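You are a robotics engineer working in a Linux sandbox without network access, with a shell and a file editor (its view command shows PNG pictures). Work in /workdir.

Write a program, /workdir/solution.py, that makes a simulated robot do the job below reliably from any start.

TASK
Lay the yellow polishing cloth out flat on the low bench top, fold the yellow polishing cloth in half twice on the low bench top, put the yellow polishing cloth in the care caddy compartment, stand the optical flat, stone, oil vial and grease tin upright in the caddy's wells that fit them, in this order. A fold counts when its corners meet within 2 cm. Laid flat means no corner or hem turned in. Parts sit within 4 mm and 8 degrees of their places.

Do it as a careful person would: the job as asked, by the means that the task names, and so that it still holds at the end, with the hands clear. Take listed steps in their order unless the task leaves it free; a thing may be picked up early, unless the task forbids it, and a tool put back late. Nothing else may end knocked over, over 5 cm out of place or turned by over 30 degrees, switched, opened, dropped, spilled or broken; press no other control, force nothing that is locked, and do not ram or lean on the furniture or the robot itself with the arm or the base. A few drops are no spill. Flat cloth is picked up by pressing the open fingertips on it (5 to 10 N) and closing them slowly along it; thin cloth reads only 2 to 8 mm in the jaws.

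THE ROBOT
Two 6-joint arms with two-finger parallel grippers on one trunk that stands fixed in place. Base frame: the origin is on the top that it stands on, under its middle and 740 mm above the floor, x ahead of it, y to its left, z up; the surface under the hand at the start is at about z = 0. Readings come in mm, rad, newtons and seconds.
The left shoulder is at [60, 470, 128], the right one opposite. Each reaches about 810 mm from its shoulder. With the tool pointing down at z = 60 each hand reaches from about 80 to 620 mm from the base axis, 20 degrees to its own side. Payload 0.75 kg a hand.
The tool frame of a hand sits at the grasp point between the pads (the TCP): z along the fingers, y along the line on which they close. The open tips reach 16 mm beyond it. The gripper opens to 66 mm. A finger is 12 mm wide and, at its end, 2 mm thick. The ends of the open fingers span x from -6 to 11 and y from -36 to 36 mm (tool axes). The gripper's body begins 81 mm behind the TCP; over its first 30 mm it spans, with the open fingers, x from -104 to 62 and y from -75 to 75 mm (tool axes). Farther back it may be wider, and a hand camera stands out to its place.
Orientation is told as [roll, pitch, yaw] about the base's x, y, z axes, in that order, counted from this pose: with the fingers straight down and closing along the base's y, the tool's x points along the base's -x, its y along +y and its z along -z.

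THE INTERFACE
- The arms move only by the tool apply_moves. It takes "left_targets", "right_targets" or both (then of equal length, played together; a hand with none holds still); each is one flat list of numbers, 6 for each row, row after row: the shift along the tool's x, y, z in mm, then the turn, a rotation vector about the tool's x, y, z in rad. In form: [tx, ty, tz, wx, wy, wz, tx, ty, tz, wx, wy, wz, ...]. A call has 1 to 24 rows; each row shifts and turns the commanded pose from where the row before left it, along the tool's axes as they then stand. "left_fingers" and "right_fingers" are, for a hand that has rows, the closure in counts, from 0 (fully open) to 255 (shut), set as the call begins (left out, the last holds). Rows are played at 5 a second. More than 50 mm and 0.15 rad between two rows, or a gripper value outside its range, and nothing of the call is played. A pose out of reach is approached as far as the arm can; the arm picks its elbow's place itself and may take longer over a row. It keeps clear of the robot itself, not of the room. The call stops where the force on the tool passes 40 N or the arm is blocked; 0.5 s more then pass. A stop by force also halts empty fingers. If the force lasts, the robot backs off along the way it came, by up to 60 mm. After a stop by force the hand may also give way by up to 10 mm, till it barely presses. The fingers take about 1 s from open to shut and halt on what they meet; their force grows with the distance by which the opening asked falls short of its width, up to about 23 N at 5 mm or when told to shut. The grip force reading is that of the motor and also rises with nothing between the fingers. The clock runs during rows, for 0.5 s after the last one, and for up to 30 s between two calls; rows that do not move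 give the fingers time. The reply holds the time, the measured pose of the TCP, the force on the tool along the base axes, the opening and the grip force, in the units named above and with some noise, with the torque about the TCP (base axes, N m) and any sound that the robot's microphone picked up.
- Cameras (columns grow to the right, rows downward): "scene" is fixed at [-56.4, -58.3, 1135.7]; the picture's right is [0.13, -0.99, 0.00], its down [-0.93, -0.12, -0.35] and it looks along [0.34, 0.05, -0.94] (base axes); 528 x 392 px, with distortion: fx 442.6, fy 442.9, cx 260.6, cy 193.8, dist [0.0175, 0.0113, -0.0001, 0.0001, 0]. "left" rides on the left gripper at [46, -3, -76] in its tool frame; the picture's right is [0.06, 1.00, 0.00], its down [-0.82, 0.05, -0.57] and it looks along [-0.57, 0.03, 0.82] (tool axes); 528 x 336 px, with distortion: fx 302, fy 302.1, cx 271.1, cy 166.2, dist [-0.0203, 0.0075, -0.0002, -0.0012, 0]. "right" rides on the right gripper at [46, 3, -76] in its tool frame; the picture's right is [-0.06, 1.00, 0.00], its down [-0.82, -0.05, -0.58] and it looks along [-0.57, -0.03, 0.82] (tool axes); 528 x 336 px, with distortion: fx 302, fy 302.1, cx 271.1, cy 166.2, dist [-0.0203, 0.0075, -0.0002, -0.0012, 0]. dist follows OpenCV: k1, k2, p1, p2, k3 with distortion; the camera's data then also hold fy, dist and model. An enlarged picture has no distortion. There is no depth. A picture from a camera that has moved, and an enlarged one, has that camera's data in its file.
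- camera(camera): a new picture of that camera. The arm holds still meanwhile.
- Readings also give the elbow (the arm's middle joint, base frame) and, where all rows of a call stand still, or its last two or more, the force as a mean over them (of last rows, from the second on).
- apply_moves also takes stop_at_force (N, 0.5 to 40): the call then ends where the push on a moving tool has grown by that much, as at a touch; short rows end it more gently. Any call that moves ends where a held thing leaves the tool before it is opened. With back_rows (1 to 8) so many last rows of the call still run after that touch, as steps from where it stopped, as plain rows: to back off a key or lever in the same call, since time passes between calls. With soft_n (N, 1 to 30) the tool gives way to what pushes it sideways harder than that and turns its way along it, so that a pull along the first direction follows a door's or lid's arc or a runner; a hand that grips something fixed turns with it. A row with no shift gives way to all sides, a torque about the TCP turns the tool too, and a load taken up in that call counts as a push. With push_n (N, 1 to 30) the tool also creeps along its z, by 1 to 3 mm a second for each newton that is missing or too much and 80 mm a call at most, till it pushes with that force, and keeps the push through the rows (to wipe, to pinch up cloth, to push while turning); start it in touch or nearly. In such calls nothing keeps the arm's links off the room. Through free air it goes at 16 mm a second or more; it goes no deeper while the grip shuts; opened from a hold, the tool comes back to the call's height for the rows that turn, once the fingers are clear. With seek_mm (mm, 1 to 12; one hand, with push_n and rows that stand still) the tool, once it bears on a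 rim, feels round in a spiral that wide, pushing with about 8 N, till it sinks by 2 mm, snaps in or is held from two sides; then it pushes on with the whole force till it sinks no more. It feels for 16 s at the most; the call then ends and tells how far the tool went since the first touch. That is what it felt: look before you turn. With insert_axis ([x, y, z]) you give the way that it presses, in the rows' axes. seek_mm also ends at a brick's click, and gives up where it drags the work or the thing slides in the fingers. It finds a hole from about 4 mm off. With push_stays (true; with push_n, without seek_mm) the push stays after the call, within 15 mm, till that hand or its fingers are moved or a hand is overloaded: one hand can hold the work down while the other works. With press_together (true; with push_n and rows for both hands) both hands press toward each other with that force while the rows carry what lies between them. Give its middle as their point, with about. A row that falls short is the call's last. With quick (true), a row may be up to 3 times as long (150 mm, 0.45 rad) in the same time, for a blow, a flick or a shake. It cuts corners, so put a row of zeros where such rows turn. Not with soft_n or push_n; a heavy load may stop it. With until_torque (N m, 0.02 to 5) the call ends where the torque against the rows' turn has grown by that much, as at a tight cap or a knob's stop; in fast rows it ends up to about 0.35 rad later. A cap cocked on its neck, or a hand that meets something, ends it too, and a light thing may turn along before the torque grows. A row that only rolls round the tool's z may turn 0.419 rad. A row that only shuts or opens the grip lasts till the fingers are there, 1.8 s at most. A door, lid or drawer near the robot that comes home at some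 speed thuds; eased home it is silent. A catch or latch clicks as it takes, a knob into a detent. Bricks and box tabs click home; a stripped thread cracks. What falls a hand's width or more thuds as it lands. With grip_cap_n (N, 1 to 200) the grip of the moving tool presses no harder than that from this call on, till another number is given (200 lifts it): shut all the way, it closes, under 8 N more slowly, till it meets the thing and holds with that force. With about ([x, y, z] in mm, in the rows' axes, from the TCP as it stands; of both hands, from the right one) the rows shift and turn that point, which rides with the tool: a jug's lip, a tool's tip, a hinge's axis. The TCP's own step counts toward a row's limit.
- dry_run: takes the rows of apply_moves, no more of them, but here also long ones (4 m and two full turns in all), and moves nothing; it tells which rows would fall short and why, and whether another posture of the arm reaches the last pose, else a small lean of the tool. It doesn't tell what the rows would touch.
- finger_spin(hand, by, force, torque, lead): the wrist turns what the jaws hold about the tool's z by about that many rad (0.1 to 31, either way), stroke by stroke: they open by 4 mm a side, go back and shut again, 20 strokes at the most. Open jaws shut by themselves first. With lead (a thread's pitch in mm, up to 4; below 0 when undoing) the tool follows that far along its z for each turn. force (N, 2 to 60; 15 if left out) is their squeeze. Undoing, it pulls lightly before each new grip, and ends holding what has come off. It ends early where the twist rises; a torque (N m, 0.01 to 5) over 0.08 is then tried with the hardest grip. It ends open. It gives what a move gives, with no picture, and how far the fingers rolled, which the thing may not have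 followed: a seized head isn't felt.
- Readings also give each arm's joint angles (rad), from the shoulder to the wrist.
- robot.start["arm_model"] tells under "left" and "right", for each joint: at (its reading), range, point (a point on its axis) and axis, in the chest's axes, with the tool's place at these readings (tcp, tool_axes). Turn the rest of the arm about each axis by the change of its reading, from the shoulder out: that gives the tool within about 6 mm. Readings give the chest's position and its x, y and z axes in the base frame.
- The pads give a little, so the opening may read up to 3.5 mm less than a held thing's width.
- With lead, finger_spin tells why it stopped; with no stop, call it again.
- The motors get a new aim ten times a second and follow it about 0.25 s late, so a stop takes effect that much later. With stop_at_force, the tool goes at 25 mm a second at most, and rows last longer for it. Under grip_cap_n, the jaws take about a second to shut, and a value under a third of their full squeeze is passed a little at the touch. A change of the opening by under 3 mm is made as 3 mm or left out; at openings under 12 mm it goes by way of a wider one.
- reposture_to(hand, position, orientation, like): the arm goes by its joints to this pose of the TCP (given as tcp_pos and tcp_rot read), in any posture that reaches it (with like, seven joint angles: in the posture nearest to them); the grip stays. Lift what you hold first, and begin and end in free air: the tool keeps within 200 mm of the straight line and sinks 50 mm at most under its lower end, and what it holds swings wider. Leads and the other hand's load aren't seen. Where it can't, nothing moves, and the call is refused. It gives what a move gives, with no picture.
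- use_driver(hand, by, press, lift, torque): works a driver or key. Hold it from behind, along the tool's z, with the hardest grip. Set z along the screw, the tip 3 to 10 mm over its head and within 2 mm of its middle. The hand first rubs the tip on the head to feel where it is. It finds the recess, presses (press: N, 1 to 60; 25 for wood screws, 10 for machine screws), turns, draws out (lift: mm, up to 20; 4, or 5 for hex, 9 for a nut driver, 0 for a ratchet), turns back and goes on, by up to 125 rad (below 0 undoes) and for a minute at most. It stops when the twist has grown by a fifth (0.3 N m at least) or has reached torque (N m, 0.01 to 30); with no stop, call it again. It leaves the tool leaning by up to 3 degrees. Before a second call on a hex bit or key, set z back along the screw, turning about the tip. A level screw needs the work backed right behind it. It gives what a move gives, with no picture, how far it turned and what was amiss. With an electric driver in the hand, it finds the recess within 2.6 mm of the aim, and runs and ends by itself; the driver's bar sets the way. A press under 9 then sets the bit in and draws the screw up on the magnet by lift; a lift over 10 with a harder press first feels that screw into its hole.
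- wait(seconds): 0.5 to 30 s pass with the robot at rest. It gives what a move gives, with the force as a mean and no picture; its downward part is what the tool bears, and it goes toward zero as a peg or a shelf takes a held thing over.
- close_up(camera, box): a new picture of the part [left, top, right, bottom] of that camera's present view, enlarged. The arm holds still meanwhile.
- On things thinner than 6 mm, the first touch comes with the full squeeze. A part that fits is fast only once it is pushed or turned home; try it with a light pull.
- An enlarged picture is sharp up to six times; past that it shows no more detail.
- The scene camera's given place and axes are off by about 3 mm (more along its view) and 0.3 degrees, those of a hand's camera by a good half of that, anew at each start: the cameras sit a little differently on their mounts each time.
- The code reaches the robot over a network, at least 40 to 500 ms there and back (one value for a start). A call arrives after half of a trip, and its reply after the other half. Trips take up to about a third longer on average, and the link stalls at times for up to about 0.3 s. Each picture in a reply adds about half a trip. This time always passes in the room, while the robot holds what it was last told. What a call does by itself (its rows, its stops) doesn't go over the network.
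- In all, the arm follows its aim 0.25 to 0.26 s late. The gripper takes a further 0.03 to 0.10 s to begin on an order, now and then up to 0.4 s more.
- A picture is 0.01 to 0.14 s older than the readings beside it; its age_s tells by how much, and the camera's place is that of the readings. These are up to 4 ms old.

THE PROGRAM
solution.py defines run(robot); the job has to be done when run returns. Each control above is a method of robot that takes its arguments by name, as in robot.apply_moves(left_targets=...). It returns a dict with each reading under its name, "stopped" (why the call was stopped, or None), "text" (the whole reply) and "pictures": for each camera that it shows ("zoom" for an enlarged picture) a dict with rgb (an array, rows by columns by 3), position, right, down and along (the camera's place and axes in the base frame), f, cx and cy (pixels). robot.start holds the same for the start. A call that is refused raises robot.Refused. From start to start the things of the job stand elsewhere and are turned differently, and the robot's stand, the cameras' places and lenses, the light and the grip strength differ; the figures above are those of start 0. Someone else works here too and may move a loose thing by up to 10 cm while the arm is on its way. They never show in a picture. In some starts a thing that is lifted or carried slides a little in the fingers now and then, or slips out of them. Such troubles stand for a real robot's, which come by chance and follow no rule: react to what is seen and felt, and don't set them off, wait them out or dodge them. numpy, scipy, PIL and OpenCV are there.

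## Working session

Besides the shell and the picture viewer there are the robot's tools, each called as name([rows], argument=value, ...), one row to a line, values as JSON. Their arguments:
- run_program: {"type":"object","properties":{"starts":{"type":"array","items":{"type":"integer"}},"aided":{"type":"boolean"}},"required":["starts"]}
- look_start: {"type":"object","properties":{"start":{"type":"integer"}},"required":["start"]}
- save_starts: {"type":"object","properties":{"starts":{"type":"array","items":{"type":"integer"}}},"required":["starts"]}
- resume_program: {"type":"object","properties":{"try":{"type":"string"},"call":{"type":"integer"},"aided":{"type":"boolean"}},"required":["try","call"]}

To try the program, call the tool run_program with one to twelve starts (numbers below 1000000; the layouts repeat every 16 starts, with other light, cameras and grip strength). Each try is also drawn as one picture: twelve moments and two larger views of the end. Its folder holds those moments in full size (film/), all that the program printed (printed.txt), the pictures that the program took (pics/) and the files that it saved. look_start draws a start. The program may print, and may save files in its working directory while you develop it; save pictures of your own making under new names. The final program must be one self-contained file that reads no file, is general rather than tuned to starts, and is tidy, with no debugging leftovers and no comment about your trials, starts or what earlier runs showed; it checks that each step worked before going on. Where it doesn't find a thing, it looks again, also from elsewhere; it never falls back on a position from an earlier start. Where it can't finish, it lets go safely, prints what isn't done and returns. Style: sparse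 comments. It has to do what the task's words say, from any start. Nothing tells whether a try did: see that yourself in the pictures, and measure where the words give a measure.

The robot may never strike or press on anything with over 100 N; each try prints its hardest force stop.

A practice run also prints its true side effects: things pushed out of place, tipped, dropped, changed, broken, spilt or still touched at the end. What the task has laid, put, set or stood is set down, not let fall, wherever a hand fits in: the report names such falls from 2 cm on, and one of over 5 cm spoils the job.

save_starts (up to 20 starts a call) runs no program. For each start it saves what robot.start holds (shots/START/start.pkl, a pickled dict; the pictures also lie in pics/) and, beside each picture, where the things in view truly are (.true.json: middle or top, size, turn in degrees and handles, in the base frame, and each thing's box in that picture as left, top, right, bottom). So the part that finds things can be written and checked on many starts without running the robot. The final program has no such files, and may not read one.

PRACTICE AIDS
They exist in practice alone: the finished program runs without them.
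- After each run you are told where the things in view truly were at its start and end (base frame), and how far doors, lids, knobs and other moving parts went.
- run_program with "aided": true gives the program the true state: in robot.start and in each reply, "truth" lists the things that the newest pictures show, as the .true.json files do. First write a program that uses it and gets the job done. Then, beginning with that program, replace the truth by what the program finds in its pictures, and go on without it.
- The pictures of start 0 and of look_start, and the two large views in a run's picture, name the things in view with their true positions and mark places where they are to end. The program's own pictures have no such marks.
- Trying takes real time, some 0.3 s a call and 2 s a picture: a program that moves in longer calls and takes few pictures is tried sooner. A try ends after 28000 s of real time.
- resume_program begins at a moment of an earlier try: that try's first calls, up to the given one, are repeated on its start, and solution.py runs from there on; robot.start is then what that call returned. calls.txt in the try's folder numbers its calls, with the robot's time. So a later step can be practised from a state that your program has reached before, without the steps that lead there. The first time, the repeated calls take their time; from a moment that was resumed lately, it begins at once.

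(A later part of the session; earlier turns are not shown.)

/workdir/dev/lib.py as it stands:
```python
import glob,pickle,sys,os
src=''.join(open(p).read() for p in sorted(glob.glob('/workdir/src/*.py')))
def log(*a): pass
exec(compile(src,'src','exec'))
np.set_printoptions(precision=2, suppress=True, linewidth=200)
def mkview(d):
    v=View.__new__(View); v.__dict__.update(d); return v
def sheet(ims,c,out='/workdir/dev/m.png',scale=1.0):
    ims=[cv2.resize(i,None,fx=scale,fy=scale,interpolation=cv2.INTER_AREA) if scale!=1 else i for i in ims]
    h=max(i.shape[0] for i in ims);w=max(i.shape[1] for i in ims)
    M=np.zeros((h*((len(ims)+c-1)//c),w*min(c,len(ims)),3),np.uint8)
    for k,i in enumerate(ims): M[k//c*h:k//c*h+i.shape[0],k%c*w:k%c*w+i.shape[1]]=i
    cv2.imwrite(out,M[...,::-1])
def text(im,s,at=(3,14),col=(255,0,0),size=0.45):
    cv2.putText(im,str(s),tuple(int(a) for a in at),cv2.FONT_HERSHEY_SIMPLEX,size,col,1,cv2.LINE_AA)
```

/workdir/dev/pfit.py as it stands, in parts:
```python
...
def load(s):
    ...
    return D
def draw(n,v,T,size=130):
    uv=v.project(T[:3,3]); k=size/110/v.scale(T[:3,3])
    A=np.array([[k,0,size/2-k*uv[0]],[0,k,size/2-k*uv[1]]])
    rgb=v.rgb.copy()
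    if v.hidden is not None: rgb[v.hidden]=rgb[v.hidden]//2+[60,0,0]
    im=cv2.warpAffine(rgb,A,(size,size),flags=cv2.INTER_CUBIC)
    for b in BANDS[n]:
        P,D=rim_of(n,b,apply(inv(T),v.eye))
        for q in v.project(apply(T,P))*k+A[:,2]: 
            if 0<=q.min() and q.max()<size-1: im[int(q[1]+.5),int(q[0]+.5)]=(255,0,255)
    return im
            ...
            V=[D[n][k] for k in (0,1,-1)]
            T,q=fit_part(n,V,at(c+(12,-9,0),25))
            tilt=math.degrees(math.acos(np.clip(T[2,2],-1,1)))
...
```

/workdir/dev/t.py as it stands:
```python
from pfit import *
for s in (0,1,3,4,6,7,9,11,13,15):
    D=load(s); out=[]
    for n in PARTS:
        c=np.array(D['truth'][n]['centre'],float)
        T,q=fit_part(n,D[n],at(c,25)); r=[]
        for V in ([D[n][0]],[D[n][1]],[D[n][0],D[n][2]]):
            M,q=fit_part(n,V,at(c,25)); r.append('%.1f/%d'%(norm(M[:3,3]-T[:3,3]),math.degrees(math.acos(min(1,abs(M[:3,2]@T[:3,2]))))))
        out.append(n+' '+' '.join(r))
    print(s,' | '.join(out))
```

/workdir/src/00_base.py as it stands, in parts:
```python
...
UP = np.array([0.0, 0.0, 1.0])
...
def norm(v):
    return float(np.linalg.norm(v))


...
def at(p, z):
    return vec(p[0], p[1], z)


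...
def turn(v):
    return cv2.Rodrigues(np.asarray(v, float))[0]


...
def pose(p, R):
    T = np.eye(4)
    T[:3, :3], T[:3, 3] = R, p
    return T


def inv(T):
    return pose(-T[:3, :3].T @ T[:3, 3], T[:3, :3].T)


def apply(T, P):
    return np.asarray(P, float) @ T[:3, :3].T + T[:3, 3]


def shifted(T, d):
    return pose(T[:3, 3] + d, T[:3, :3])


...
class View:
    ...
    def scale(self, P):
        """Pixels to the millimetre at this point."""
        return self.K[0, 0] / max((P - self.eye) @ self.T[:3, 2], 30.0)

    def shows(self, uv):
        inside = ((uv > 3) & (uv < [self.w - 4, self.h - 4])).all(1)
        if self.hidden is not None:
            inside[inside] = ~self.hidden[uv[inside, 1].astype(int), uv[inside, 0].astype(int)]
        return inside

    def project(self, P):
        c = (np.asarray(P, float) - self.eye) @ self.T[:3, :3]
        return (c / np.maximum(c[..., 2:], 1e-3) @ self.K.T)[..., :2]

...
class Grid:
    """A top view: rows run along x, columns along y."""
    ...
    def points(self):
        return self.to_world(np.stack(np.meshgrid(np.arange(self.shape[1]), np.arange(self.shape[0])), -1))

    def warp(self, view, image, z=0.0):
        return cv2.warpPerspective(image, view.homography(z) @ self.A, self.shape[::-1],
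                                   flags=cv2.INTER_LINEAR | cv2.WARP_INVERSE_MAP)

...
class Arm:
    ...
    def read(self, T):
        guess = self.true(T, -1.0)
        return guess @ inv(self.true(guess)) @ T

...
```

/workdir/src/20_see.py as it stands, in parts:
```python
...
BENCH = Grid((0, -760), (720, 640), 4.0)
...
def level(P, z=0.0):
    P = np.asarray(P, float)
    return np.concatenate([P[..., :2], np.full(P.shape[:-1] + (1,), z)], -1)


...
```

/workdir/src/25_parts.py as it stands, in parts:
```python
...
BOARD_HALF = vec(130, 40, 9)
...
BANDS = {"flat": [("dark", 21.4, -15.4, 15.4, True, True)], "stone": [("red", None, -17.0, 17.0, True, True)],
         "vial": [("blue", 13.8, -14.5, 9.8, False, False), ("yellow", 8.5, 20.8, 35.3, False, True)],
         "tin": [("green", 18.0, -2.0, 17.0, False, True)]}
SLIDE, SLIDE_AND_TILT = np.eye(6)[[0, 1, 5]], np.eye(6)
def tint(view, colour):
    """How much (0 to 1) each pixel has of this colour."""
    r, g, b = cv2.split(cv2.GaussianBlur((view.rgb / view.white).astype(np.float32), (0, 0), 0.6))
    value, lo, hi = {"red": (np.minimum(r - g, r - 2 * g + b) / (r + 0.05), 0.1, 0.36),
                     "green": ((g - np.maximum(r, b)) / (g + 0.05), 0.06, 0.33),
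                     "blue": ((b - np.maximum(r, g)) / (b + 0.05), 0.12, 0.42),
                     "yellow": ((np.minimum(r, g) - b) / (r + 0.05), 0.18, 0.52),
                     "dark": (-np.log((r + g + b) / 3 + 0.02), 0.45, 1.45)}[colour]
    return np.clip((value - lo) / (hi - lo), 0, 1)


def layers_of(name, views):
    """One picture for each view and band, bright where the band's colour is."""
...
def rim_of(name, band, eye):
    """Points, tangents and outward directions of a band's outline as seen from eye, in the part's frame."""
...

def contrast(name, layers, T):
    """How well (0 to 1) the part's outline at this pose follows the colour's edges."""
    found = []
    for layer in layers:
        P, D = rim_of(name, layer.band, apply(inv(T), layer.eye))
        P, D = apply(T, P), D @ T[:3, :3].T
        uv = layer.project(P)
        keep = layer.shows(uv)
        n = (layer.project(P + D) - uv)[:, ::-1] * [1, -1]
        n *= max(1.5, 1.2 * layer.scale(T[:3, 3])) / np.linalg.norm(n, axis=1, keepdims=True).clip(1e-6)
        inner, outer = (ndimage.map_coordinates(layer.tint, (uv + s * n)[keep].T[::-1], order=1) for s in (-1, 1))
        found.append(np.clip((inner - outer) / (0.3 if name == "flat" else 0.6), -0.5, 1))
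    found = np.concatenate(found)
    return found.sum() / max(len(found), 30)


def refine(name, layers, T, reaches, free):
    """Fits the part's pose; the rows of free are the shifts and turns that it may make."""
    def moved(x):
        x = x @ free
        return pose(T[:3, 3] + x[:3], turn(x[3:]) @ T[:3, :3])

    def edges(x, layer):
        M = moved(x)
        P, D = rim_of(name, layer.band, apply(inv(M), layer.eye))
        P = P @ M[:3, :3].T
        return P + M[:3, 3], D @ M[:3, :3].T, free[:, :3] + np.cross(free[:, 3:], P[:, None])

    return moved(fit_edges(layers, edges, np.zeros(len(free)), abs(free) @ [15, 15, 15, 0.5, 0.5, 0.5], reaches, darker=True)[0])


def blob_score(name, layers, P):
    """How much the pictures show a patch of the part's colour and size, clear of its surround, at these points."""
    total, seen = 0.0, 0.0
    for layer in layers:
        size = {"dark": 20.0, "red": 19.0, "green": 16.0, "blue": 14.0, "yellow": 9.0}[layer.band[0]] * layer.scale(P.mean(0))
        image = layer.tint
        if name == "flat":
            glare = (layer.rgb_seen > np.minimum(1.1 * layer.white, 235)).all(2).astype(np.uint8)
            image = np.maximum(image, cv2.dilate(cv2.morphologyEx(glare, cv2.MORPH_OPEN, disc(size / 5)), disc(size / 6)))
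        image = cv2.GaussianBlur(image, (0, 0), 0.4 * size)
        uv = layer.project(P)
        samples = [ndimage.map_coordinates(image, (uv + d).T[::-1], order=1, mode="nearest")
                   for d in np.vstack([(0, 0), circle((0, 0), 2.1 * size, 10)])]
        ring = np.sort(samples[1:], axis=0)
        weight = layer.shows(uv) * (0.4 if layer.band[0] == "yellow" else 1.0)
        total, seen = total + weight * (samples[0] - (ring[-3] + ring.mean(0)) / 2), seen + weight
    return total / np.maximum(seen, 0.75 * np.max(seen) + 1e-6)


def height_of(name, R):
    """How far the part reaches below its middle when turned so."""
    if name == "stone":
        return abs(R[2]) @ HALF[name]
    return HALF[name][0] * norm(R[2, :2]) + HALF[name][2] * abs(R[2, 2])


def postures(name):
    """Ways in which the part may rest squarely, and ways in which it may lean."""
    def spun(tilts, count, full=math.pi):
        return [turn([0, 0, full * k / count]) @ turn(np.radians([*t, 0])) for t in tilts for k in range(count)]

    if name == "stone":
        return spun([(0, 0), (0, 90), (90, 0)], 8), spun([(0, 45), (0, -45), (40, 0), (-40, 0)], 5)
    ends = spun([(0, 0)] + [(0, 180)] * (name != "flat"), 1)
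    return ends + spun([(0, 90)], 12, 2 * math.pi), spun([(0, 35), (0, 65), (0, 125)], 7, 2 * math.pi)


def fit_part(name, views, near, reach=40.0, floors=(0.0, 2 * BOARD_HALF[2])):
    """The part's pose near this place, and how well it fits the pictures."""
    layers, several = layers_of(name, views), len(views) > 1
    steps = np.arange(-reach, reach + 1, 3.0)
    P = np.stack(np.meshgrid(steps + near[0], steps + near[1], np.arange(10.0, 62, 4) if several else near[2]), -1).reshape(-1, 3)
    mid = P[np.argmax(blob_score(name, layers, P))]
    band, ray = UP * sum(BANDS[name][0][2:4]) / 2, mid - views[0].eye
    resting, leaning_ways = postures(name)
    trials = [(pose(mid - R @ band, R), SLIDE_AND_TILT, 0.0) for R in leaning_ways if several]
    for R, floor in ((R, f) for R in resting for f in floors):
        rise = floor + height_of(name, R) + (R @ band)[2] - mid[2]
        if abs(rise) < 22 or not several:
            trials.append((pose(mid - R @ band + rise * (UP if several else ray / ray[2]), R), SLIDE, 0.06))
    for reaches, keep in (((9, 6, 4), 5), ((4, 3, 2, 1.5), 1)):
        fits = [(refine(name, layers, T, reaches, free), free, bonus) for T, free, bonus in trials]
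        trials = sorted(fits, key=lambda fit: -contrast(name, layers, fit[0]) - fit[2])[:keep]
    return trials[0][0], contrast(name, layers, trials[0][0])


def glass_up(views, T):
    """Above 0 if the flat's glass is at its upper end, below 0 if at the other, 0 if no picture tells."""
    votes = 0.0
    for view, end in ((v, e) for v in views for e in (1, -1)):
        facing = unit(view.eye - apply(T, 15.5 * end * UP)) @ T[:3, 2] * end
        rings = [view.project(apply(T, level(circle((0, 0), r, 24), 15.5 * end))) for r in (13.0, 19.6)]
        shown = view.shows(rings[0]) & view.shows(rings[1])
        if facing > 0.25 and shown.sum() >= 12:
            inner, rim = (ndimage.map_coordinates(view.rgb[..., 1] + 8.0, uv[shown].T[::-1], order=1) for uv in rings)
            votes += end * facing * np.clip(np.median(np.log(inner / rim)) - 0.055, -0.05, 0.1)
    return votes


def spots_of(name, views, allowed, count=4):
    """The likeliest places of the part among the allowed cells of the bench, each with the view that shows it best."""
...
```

```bash
cd /workdir; python3 - <<'E'
p='/workdir/src/25_parts.py'; s=open(p).read()
a=s.index('def fit_part'); b=s.index('def glass_up')
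s=s[:a]+'''def fit_part(name, views, near, reach=15.0, floors=(0.0, 2 * BOARD_HALF[2])):
    """The part's pose near this place in the first view, and how well it fits all the views."""
    layers = layers_of(name, views)
    P = level(Grid(near[:2] - reach, near[:2] + reach, 2.0).points().reshape(-1, 2), near[2])
    mid = P[np.argmax(blob_score(name, layers[:len(BANDS[name])], P))]
    band, ray = UP * sum(BANDS[name][0][2:4]) / 2, mid - views[0].eye
    on_ray = lambda R, z: pose(mid - R @ band + (z + (R @ band)[2] - mid[2]) * ray / ray[2], R)
    resting, leaning_ways = postures(name)
    trials = [(on_ray(R, floor + height_of(name, R)), SLIDE, 0.08) for R in resting for floor in floors]
    trials += [(on_ray(R, 27.0), SLIDE_AND_TILT, 0.0) for R in leaning_ways if len(views) > 1]
    for reaches, keep in (((9, 6, 4), 6), ((4, 3, 2, 1.5), 1)):
        fits = [(refine(name, layers, T, reaches, free), free, bonus) for T, free, bonus in trials]
        trials = sorted(fits, key=lambda fit: -contrast(name, layers, fit[0]) - fit[2])[:keep]
    return trials[0][0], contrast(name, layers, trials[0][0])


'''+s[b:]
open(p,'w').write(s)
E
cd dev; sed -i 's/at(c+(12,-9,0),25))/at(c+(5,-4,0),25),25)/' pfit.py; sed -i 's/at(c,25))/at(c,25),25)/g; s/\[D\[n\]\[1\]\],/[D[n][0],D[n][1]],/' t.py; python3 pfit.py | sed 's/ 0\.[0-9]s//g';  python3 t.py
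```

```text
0 flat [-0.6 -3.1  0. ] t0/0 q0.71 | stone [-0.4 -3.7  0. ] t0/0 q0.99 | vial [-0.6 -3.3  0. ] t0/0 q0.77 | tin [-0.2 -2.9  0. ] t0/0 q0.93
1 flat [1.1 5.7 2.6] t6/0 q0.61 | stone [1.9 7.1 0. ] t0/0 q0.93 | vial [1.2 7.4 0. ] t90/90 q0.86 | tin [1.7 7.1 0. ] t90/90 q0.78
3 flat [-4.9  0.1  0. ] t0/0 q0.61 | stone [-4.1  0.3  0. ] t0/0 q0.93 | vial [-4.2 -0.5  0. ] t90/90 q0.87 | tin [-4.5 -0.6  0. ] t90/90 q0.86
4 flat [-3.3 -1.3 -0.8] t91/90 q0.76 | stone [-2.9 -1.1  0. ] t0/0 q0.76 | vial [-2.1 -0.1  0. ] t90/90 q0.90 | tin [-3.2 -1.1  0. ] t0/0 q0.91
6 flat [-4.1 -8.4  0. ] t0/0 q0.91 | stone [-3.3 -8.5  0. ] t0/0 q0.94 | vial [-3.3 -8.2  0. ] t90/90 q0.85 | tin [-4.5 -8.7  0. ] t0/0 q0.93
7 flat [ 2.1 -2.6  0. ] t0/0 q0.60 | stone [ 1.4 -2.  -0.2] t33/34 q0.93 | vial [ 0.5 -2.8  0. ] t90/90 q0.67 | tin [ 2.6 -3.4  0. ] t90/90 q0.86
9 flat [-3.1 -2.9  0. ] t0/0 q0.61 | stone [-3.2 -2.5  0. ] t90/90 q0.85 | vial [-2.4 -1.8  0. ] t0/0 q0.75 | tin [-3.8 -2.4  0. ] t90/90 q0.86
11 flat [-5.7  7.7  0. ] t90/90 q0.81 | stone [-5.   7.9  0. ] t90/90 q0.87 | vial [-4.9  7.4  0. ] t0/0 q0.71 | tin [-5.5  7.5  0. ] t0/0 q0.89
13 flat [-5.1 -2.1  0. ] t90/90 q0.99 | stone [-4.9 -0.9  0. ] t90/90 q0.89 | vial [-5.5 -1.3  0. ] t90/90 q0.89 | tin [-4.  -1.1  0. ] t0/0 q0.91
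15 flat [-5.7 12.5  0. ] t0/0 q0.72 | stone [-5.  11.5  0. ] t0/0 q0.98 | vial [-5.5 13.   0. ] t90/90 q0.89 | tin [-4.7 12.1  0. ] t90/90 q0.86
0 flat 0.3/0 0.1/0 0.0/0 | stone 19.8/0 0.1/0 0.1/0 | vial 0.7/0 0.1/0 0.1/0 | tin 0.1/0 0.1/0 0.1/0
1 flat 3.4/0 3.2/6 3.1/0 | stone 20.0/0 0.3/0 0.2/0 | vial 0.2/0 0.3/0 0.1/0 | tin 0.1/0 0.2/0 0.2/0
3 flat 0.3/0 0.4/0 0.2/0 | stone 0.3/0 0.0/0 0.2/0 | vial 0.5/0 0.1/0 0.2/0 | tin 20.5/0 0.1/0 0.1/0
4 flat 18.9/3 12.4/54 13.0/54 | stone 0.3/0 0.2/0 0.1/0 | vial 0.7/0 0.1/0 0.1/0 | tin 20.3/0 0.2/0 0.0/0
6 flat 18.8/0 18.2/2 14.1/39 | stone 18.4/0 0.1/0 0.1/0 | vial 0.1/0 0.1/0 0.1/0 | tin 0.1/0 0.1/0 0.2/0
7 flat 0.6/0 0.4/0 0.2/0 | stone 2.7/64 0.2/0 1.0/0 | vial 19.8/0 0.1/0 0.3/0 | tin 20.9/0 0.0/0 0.2/0
9 flat 1.2/0 0.0/0 0.2/0 | stone 0.2/0 0.1/0 0.1/0 | vial 0.4/0 0.2/0 0.1/0 | tin 0.4/1 0.1/0 0.0/0
11 flat 0.2/0 0.2/0 0.1/0 | stone 0.1/0 0.2/0 0.1/0 | vial 22.4/90 0.1/0 0.1/0 | tin 0.2/0 0.1/0 0.1/0
13 flat 0.4/0 0.4/0 0.1/0 | stone 0.2/0 0.1/0 0.1/0 | vial 0.1/0 0.3/0 0.0/0 | tin 0.2/0 0.1/0 0.1/0
15 flat 1.1/0 0.0/0 0.0/0 | stone 0.1/0 0.4/0 0.3/0 | vial 0.4/0 0.2/0 0.2/0 | tin 19.6/0 0.3/0 0.1/0
```

```bash
cd /workdir/dev; cat > t2.py <<'E'
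from pfit import *
ims=[]
for s in (1,4,6):
    D=load(s); n='flat'; c=np.array(D['truth'][n]['centre'],float); V=D[n]
    L=layers_of(n,V[:1]); G=Grid(c[:2]-60,c[:2]+60,.75); P=level(G.points().reshape(-1,2),25)
    sc=blob_score(n,L,P).reshape(G.shape)
    ims+=[G.warp(V[0],V[0].rgb,25),np.dstack([G.warp(V[0],L[0].tint*255,25)]*3).astype(np.uint8),np.dstack([np.clip(sc*400,0,255)]*3).astype(np.uint8)]
    T,q=fit_part(n,V[:2],at(c,25),25); ims+=[draw(n,v,T,160) for v in V[:2]]
    T,q=fit_part(n,[V[0],V[1],V[-1]],at(c,25),25); ims+=[draw(n,v,T,160) for v in [V[0],V[1],V[-1]]]
sheet(ims,8,scale=1.2)
E
python3 t2.py
```

```text
(no output)
```

View /workdir/dev/m.png

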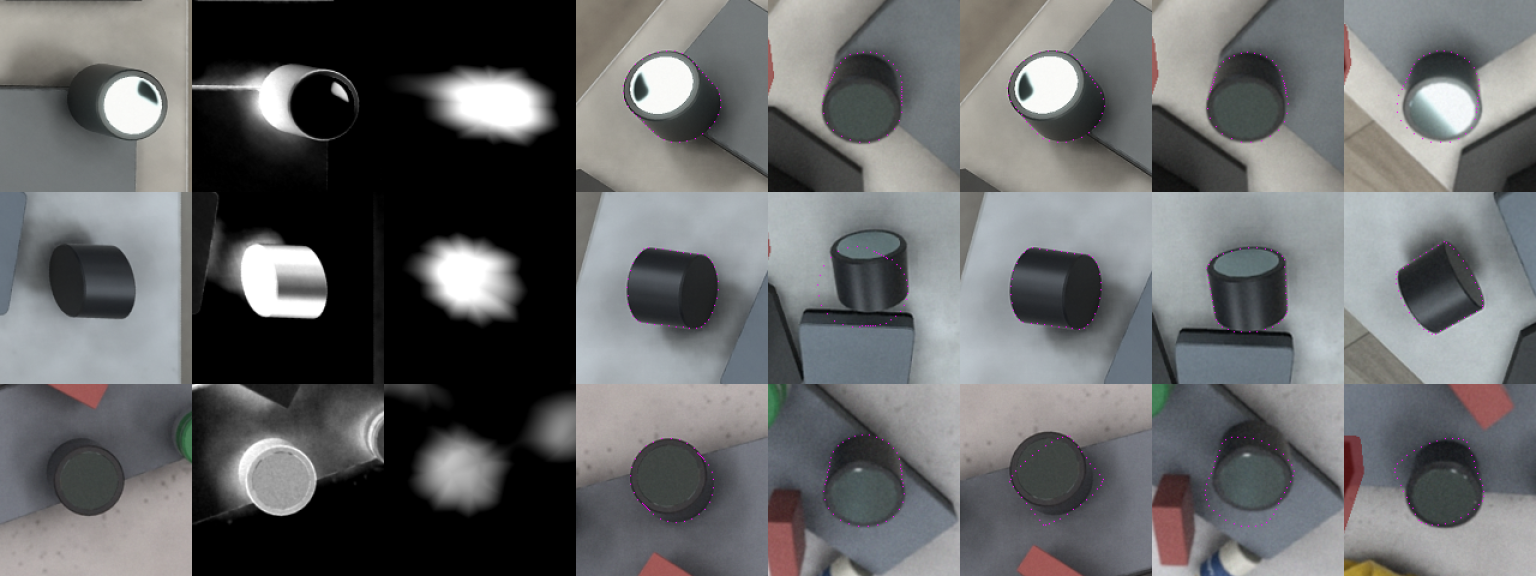

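```bash
cd /workdir; python3 - <<'E'
p='/workdir/src/25_parts.py'; s=open(p).read()
a=s.index('def contrast'); b=s.index('def refine')
s=s[:a]+'''def contrasts(name, layers, T, shifts, reach):
    """How well (0 to 1) the part's outline follows its colour's edges, at this pose moved by each shift."""
    total, count = 0.0, 0
    for layer in layers:
        P, D = rim_of(name, layer.band, apply(inv(T), layer.eye))
        P, D = apply(T, P), D @ T[:3, :3].T
        uv = layer.project(P)
        keep = layer.shows(uv)
        if keep.any():
            n = (layer.project(P + D) - uv)[keep, ::-1] * [1, -1]
            n *= max(1.5, reach * layer.scale(T[:3, 3])) / np.linalg.norm(n, axis=1, keepdims=True).clip(1e-6)
            moves = layer.project(T[:3, 3] + shifts) - layer.project(T[:3, 3])
            inner, outer = (cv2.remap(layer.tint, (uv[keep] + s * n + moves[:, None]).astype(np.float32), None,
                                      cv2.INTER_LINEAR, borderMode=cv2.BORDER_REPLICATE) for s in (-1, 1))
            total = total + np.clip((inner - outer) / (0.17 if name == "flat" else 0.6), -0.5, 1).sum(1)
            count += keep.sum()
    return np.zeros(len(shifts)) + total / max(count, 30)


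def contrast(name, layers, T):
    return contrasts(name, layers, T, np.zeros((1, 3)), 1.2)[0]


'''+s[b:]
a=s.index('def postures'); b=s.index('def glass_up')
s=s[:a]+'''def postures(name):
    """Ways in which the part may rest squarely, and ways in which it may lean."""
    def spun(tilts, count, full=math.pi):
        return [turn([0, 0, full * k / count]) @ turn(np.radians([*t, 0])) for t in tilts for k in range(count)]

    if name == "stone":
        return spun([(0, 0), (0, 90), (90, 0)], 18), spun([(0, 45), (0, -45), (40, 0), (-40, 0)], 6)
    if name == "flat":
        return spun([(0, 0)], 1) + spun([(0, 90)], 18), spun([(0, 30), (0, 60)], 10, 2 * math.pi)
    return (spun([(0, 0), (0, 180)], 1) + spun([(0, 90)], 36, 2 * math.pi),
            spun([(0, 35), (0, 65), (0, 120)], 10, 2 * math.pi))


def fit_part(name, views, near, floors=(0.0, 2 * BOARD_HALF[2])):
    """The pose of the part that the first view shows about at near, and how well it fits all the views."""
    layers, ray = layers_of(name, views), near - views[0].eye
    band = UP * sum(BANDS[name][0][2:4]) / 2
    shifts = level(Grid((-18, -18), (19, 19), 1.5).points().reshape(-1, 2))
    resting, leaning_ways = postures(name)
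    kinds = [([(R, floor + height_of(name, R)) for R in resting for floor in floors], SLIDE, 0.1)]
    if len(views) > 1:
        kinds.append(([(R, z) for R in leaning_ways for z in (22.0, 28.0, 34.0)], SLIDE_AND_TILT, 0.0))
    fits = []
    for ways, free, bonus in kinds:
        trials = []
        for R, z in ways:
            T = pose(near - R @ band + (z + (R @ band)[2] - near[2]) * ray / ray[2], R)
            scores = contrasts(name, layers, T, shifts, 2.0)
            trials.append((scores.max(), shifted(T, shifts[scores.argmax()])))
        for _, T in sorted(trials, key=lambda trial: -trial[0])[:5]:
            T = refine(name, layers, T, (2.5, 2, 1.5) if free is SLIDE else (5, 4, 3, 2, 1.5), free)
            fits.append((contrast(name, layers, T), bonus, T))
    quality, _, T = max(fits, key=lambda fit: fit[0] + fit[1])
    return T, quality


'''+s[b:]
s=s.replace("0.02), 0.45, 1.45)}","0.02), 0.25, 2.0)}")
s=s.replace("image = np.maximum(image, cv2.dilate(cv2.morph","image = np.maximum(np.clip(1.75 * image - 0.2, 0, 1), cv2.dilate(cv2.morph")
open(p,'w').write(s)
E
cd dev; sed -i 's/,25),25)/,25))/g' pfit.py t.py; python3 - <<'E'
import re
s=open('pfit.py').read()
s=s.replace("T,q=fit_part(n,V,at(c+(5,-4,0),25))","T,q=fit_part(n,V,near(n,V[0],c))")
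s=s.replace("def draw(","def near(n,v,c):\n    A=np.linalg.norm(BENCH.points()-c[:2],axis=2)<45\n    return spots_of(n,[v],A)[0][0]\ndef draw(")
open('pfit.py','w').write(s)
s=open('t.py').read().replace("at(c,25)","near(n,D[n][0],c)"); open('t.py','w').write(s)
E
python3 pfit.py ;  python3 t.py
```

```text
0 flat [-0.6 -3.2  0. ] t0/0 q0.85 0.4s | stone [-0.4 -3.6  0. ] t0/0 q0.99 0.7s | vial [-0.6 -3.3  0. ] t0/0 q0.77 1.1s | tin [-0.2 -2.9  0. ] t0/0 q0.93 0.5s
1 flat [0.7 5.6 0. ] t0/0 q0.69 0.4s | stone [1.9 7.1 0. ] t0/0 q0.93 0.7s | vial [1.2 7.4 0. ] t90/90 q0.86 1.1s | tin [1.6 7.1 0. ] t90/90 q0.78 0.6s
3 flat [-5.  0.  0.] t0/0 q0.76 0.4s | stone [-4.1  0.3  0. ] t0/0 q0.93 0.7s | vial [-4.3 -0.6 -0. ] t90/90 q0.87 1.1s | tin [-4.5 -0.7  0. ] t90/90 q0.86 0.6s
4 flat [-3.4 -1.7  0. ] t90/90 q0.80 0.4s | stone [-3. -1.  0.] t0/0 q0.77 0.7s | vial [-2.1 -0.1 -0. ] t90/90 q0.90 1.1s | tin [-3.2 -1.1  0. ] t0/0 q0.91 0.6s
6 flat [-4.  -8.4  0. ] t0/0 q0.92 0.4s | stone [-3.3 -8.5  0. ] t0/0 q0.94 0.7s | vial [-3.3 -8.2  0. ] t90/90 q0.85 1.1s | tin [-4.5 -8.7  0. ] t0/0 q0.93 0.6s
7 flat [ 1.8 -2.7  0. ] t0/0 q0.71 0.4s | stone [ 1.4 -2.  -0.2] t33/34 q0.93 0.7s | vial [ 0.5 -2.8  0. ] t90/90 q0.66 1.1s | tin [ 2.6 -3.4  0. ] t90/90 q0.86 0.6s
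9 flat [-3.  -2.6  0. ] t0/0 q0.69 0.4s | stone [-3.3 -2.5  0. ] t90/90 q0.85 0.7s | vial [-2.4 -1.8  0. ] t0/0 q0.75 1.1s | tin [-3.8 -2.4  0. ] t90/90 q0.86 0.6s
11 flat [-5.7  7.8 -0. ] t90/90 q0.86 0.4s | stone [-5.   7.9  0. ] t90/90 q0.88 0.7s | vial [-4.9  7.4  0. ] t0/0 q0.71 1.1s | tin [-5.5  7.5  0. ] t0/0 q0.89 0.6s
13 flat [-5.1 -2.   0. ] t90/90 q1.00 0.4s | stone [-5.  -0.9  0. ] t90/90 q0.89 0.7s | vial [-5.5 -1.3  0. ] t90/90 q0.89 1.1s | tin [-4.  -1.1  0. ] t0/0 q0.91 0.6s
15 flat [-5.8 12.5  0. ] t0/0 q0.82 0.4s | stone [-4.9 11.5  0. ] t0/0 q0.97 0.7s | vial [-5.5 13.   0. ] t90/90 q0.89 1.1s | tin [-4.7 12.1  0. ] t90/90 q0.86 0.6s
0 flat 0.1/0 0.3/0 0.1/0 | stone 0.3/0 0.1/0 0.1/0 | vial 0.7/0 0.1/0 0.1/0 | tin 0.1/0 0.1/0 0.1/0
1 flat 3.2/0 3.4/9 4.2/1 | stone 20.0/0 0.2/0 0.2/0 | vial 0.2/0 0.3/0 0.1/0 | tin 0.1/0 0.1/0 0.2/0
3 flat 0.3/0 0.5/0 0.1/0 | stone 0.2/0 0.0/0 0.1/0 | vial 0.5/0 0.2/0 0.2/0 | tin 20.5/0 0.1/0 0.1/0
4 flat 21.4/1 0.1/0 0.1/0 | stone 0.3/0 0.1/0 0.2/0 | vial 0.7/0 0.2/0 0.1/0 | tin 20.5/0 0.1/0 0.0/0
6 flat 0.4/0 0.3/0 0.1/0 | stone 18.4/0 0.3/0 0.2/0 | vial 0.1/0 0.1/0 0.2/0 | tin 0.1/0 0.1/0 0.2/0
7 flat 0.5/0 0.5/0 0.3/0 | stone 2.0/82 0.2/0 1.1/0 | vial 19.8/0 0.0/0 0.3/0 | tin 20.9/0 0.0/0 0.3/0
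9 flat 0.5/0 0.1/0 0.3/0 | stone 0.2/1 0.1/0 0.1/1 | vial 0.4/0 0.1/0 0.0/0 | tin 0.4/1 0.1/0 0.0/0
11 flat 0.2/0 0.2/0 0.1/0 | stone 0.1/0 0.1/0 0.2/0 | vial 19.6/0 0.2/0 0.1/0 | tin 0.2/0 0.1/0 0.1/0
13 flat 0.3/0 0.3/0 0.1/0 | stone 18.3/0 0.1/0 0.1/0 | vial 0.1/0 0.3/0 0.0/0 | tin 18.8/0 0.1/0 0.1/0
15 flat 1.1/0 0.1/0 0.2/0 | stone 0.1/0 0.4/0 0.3/0 | vial 0.4/0 0.1/0 0.3/0 | tin 19.6/0 0.3/0 0.1/0
```

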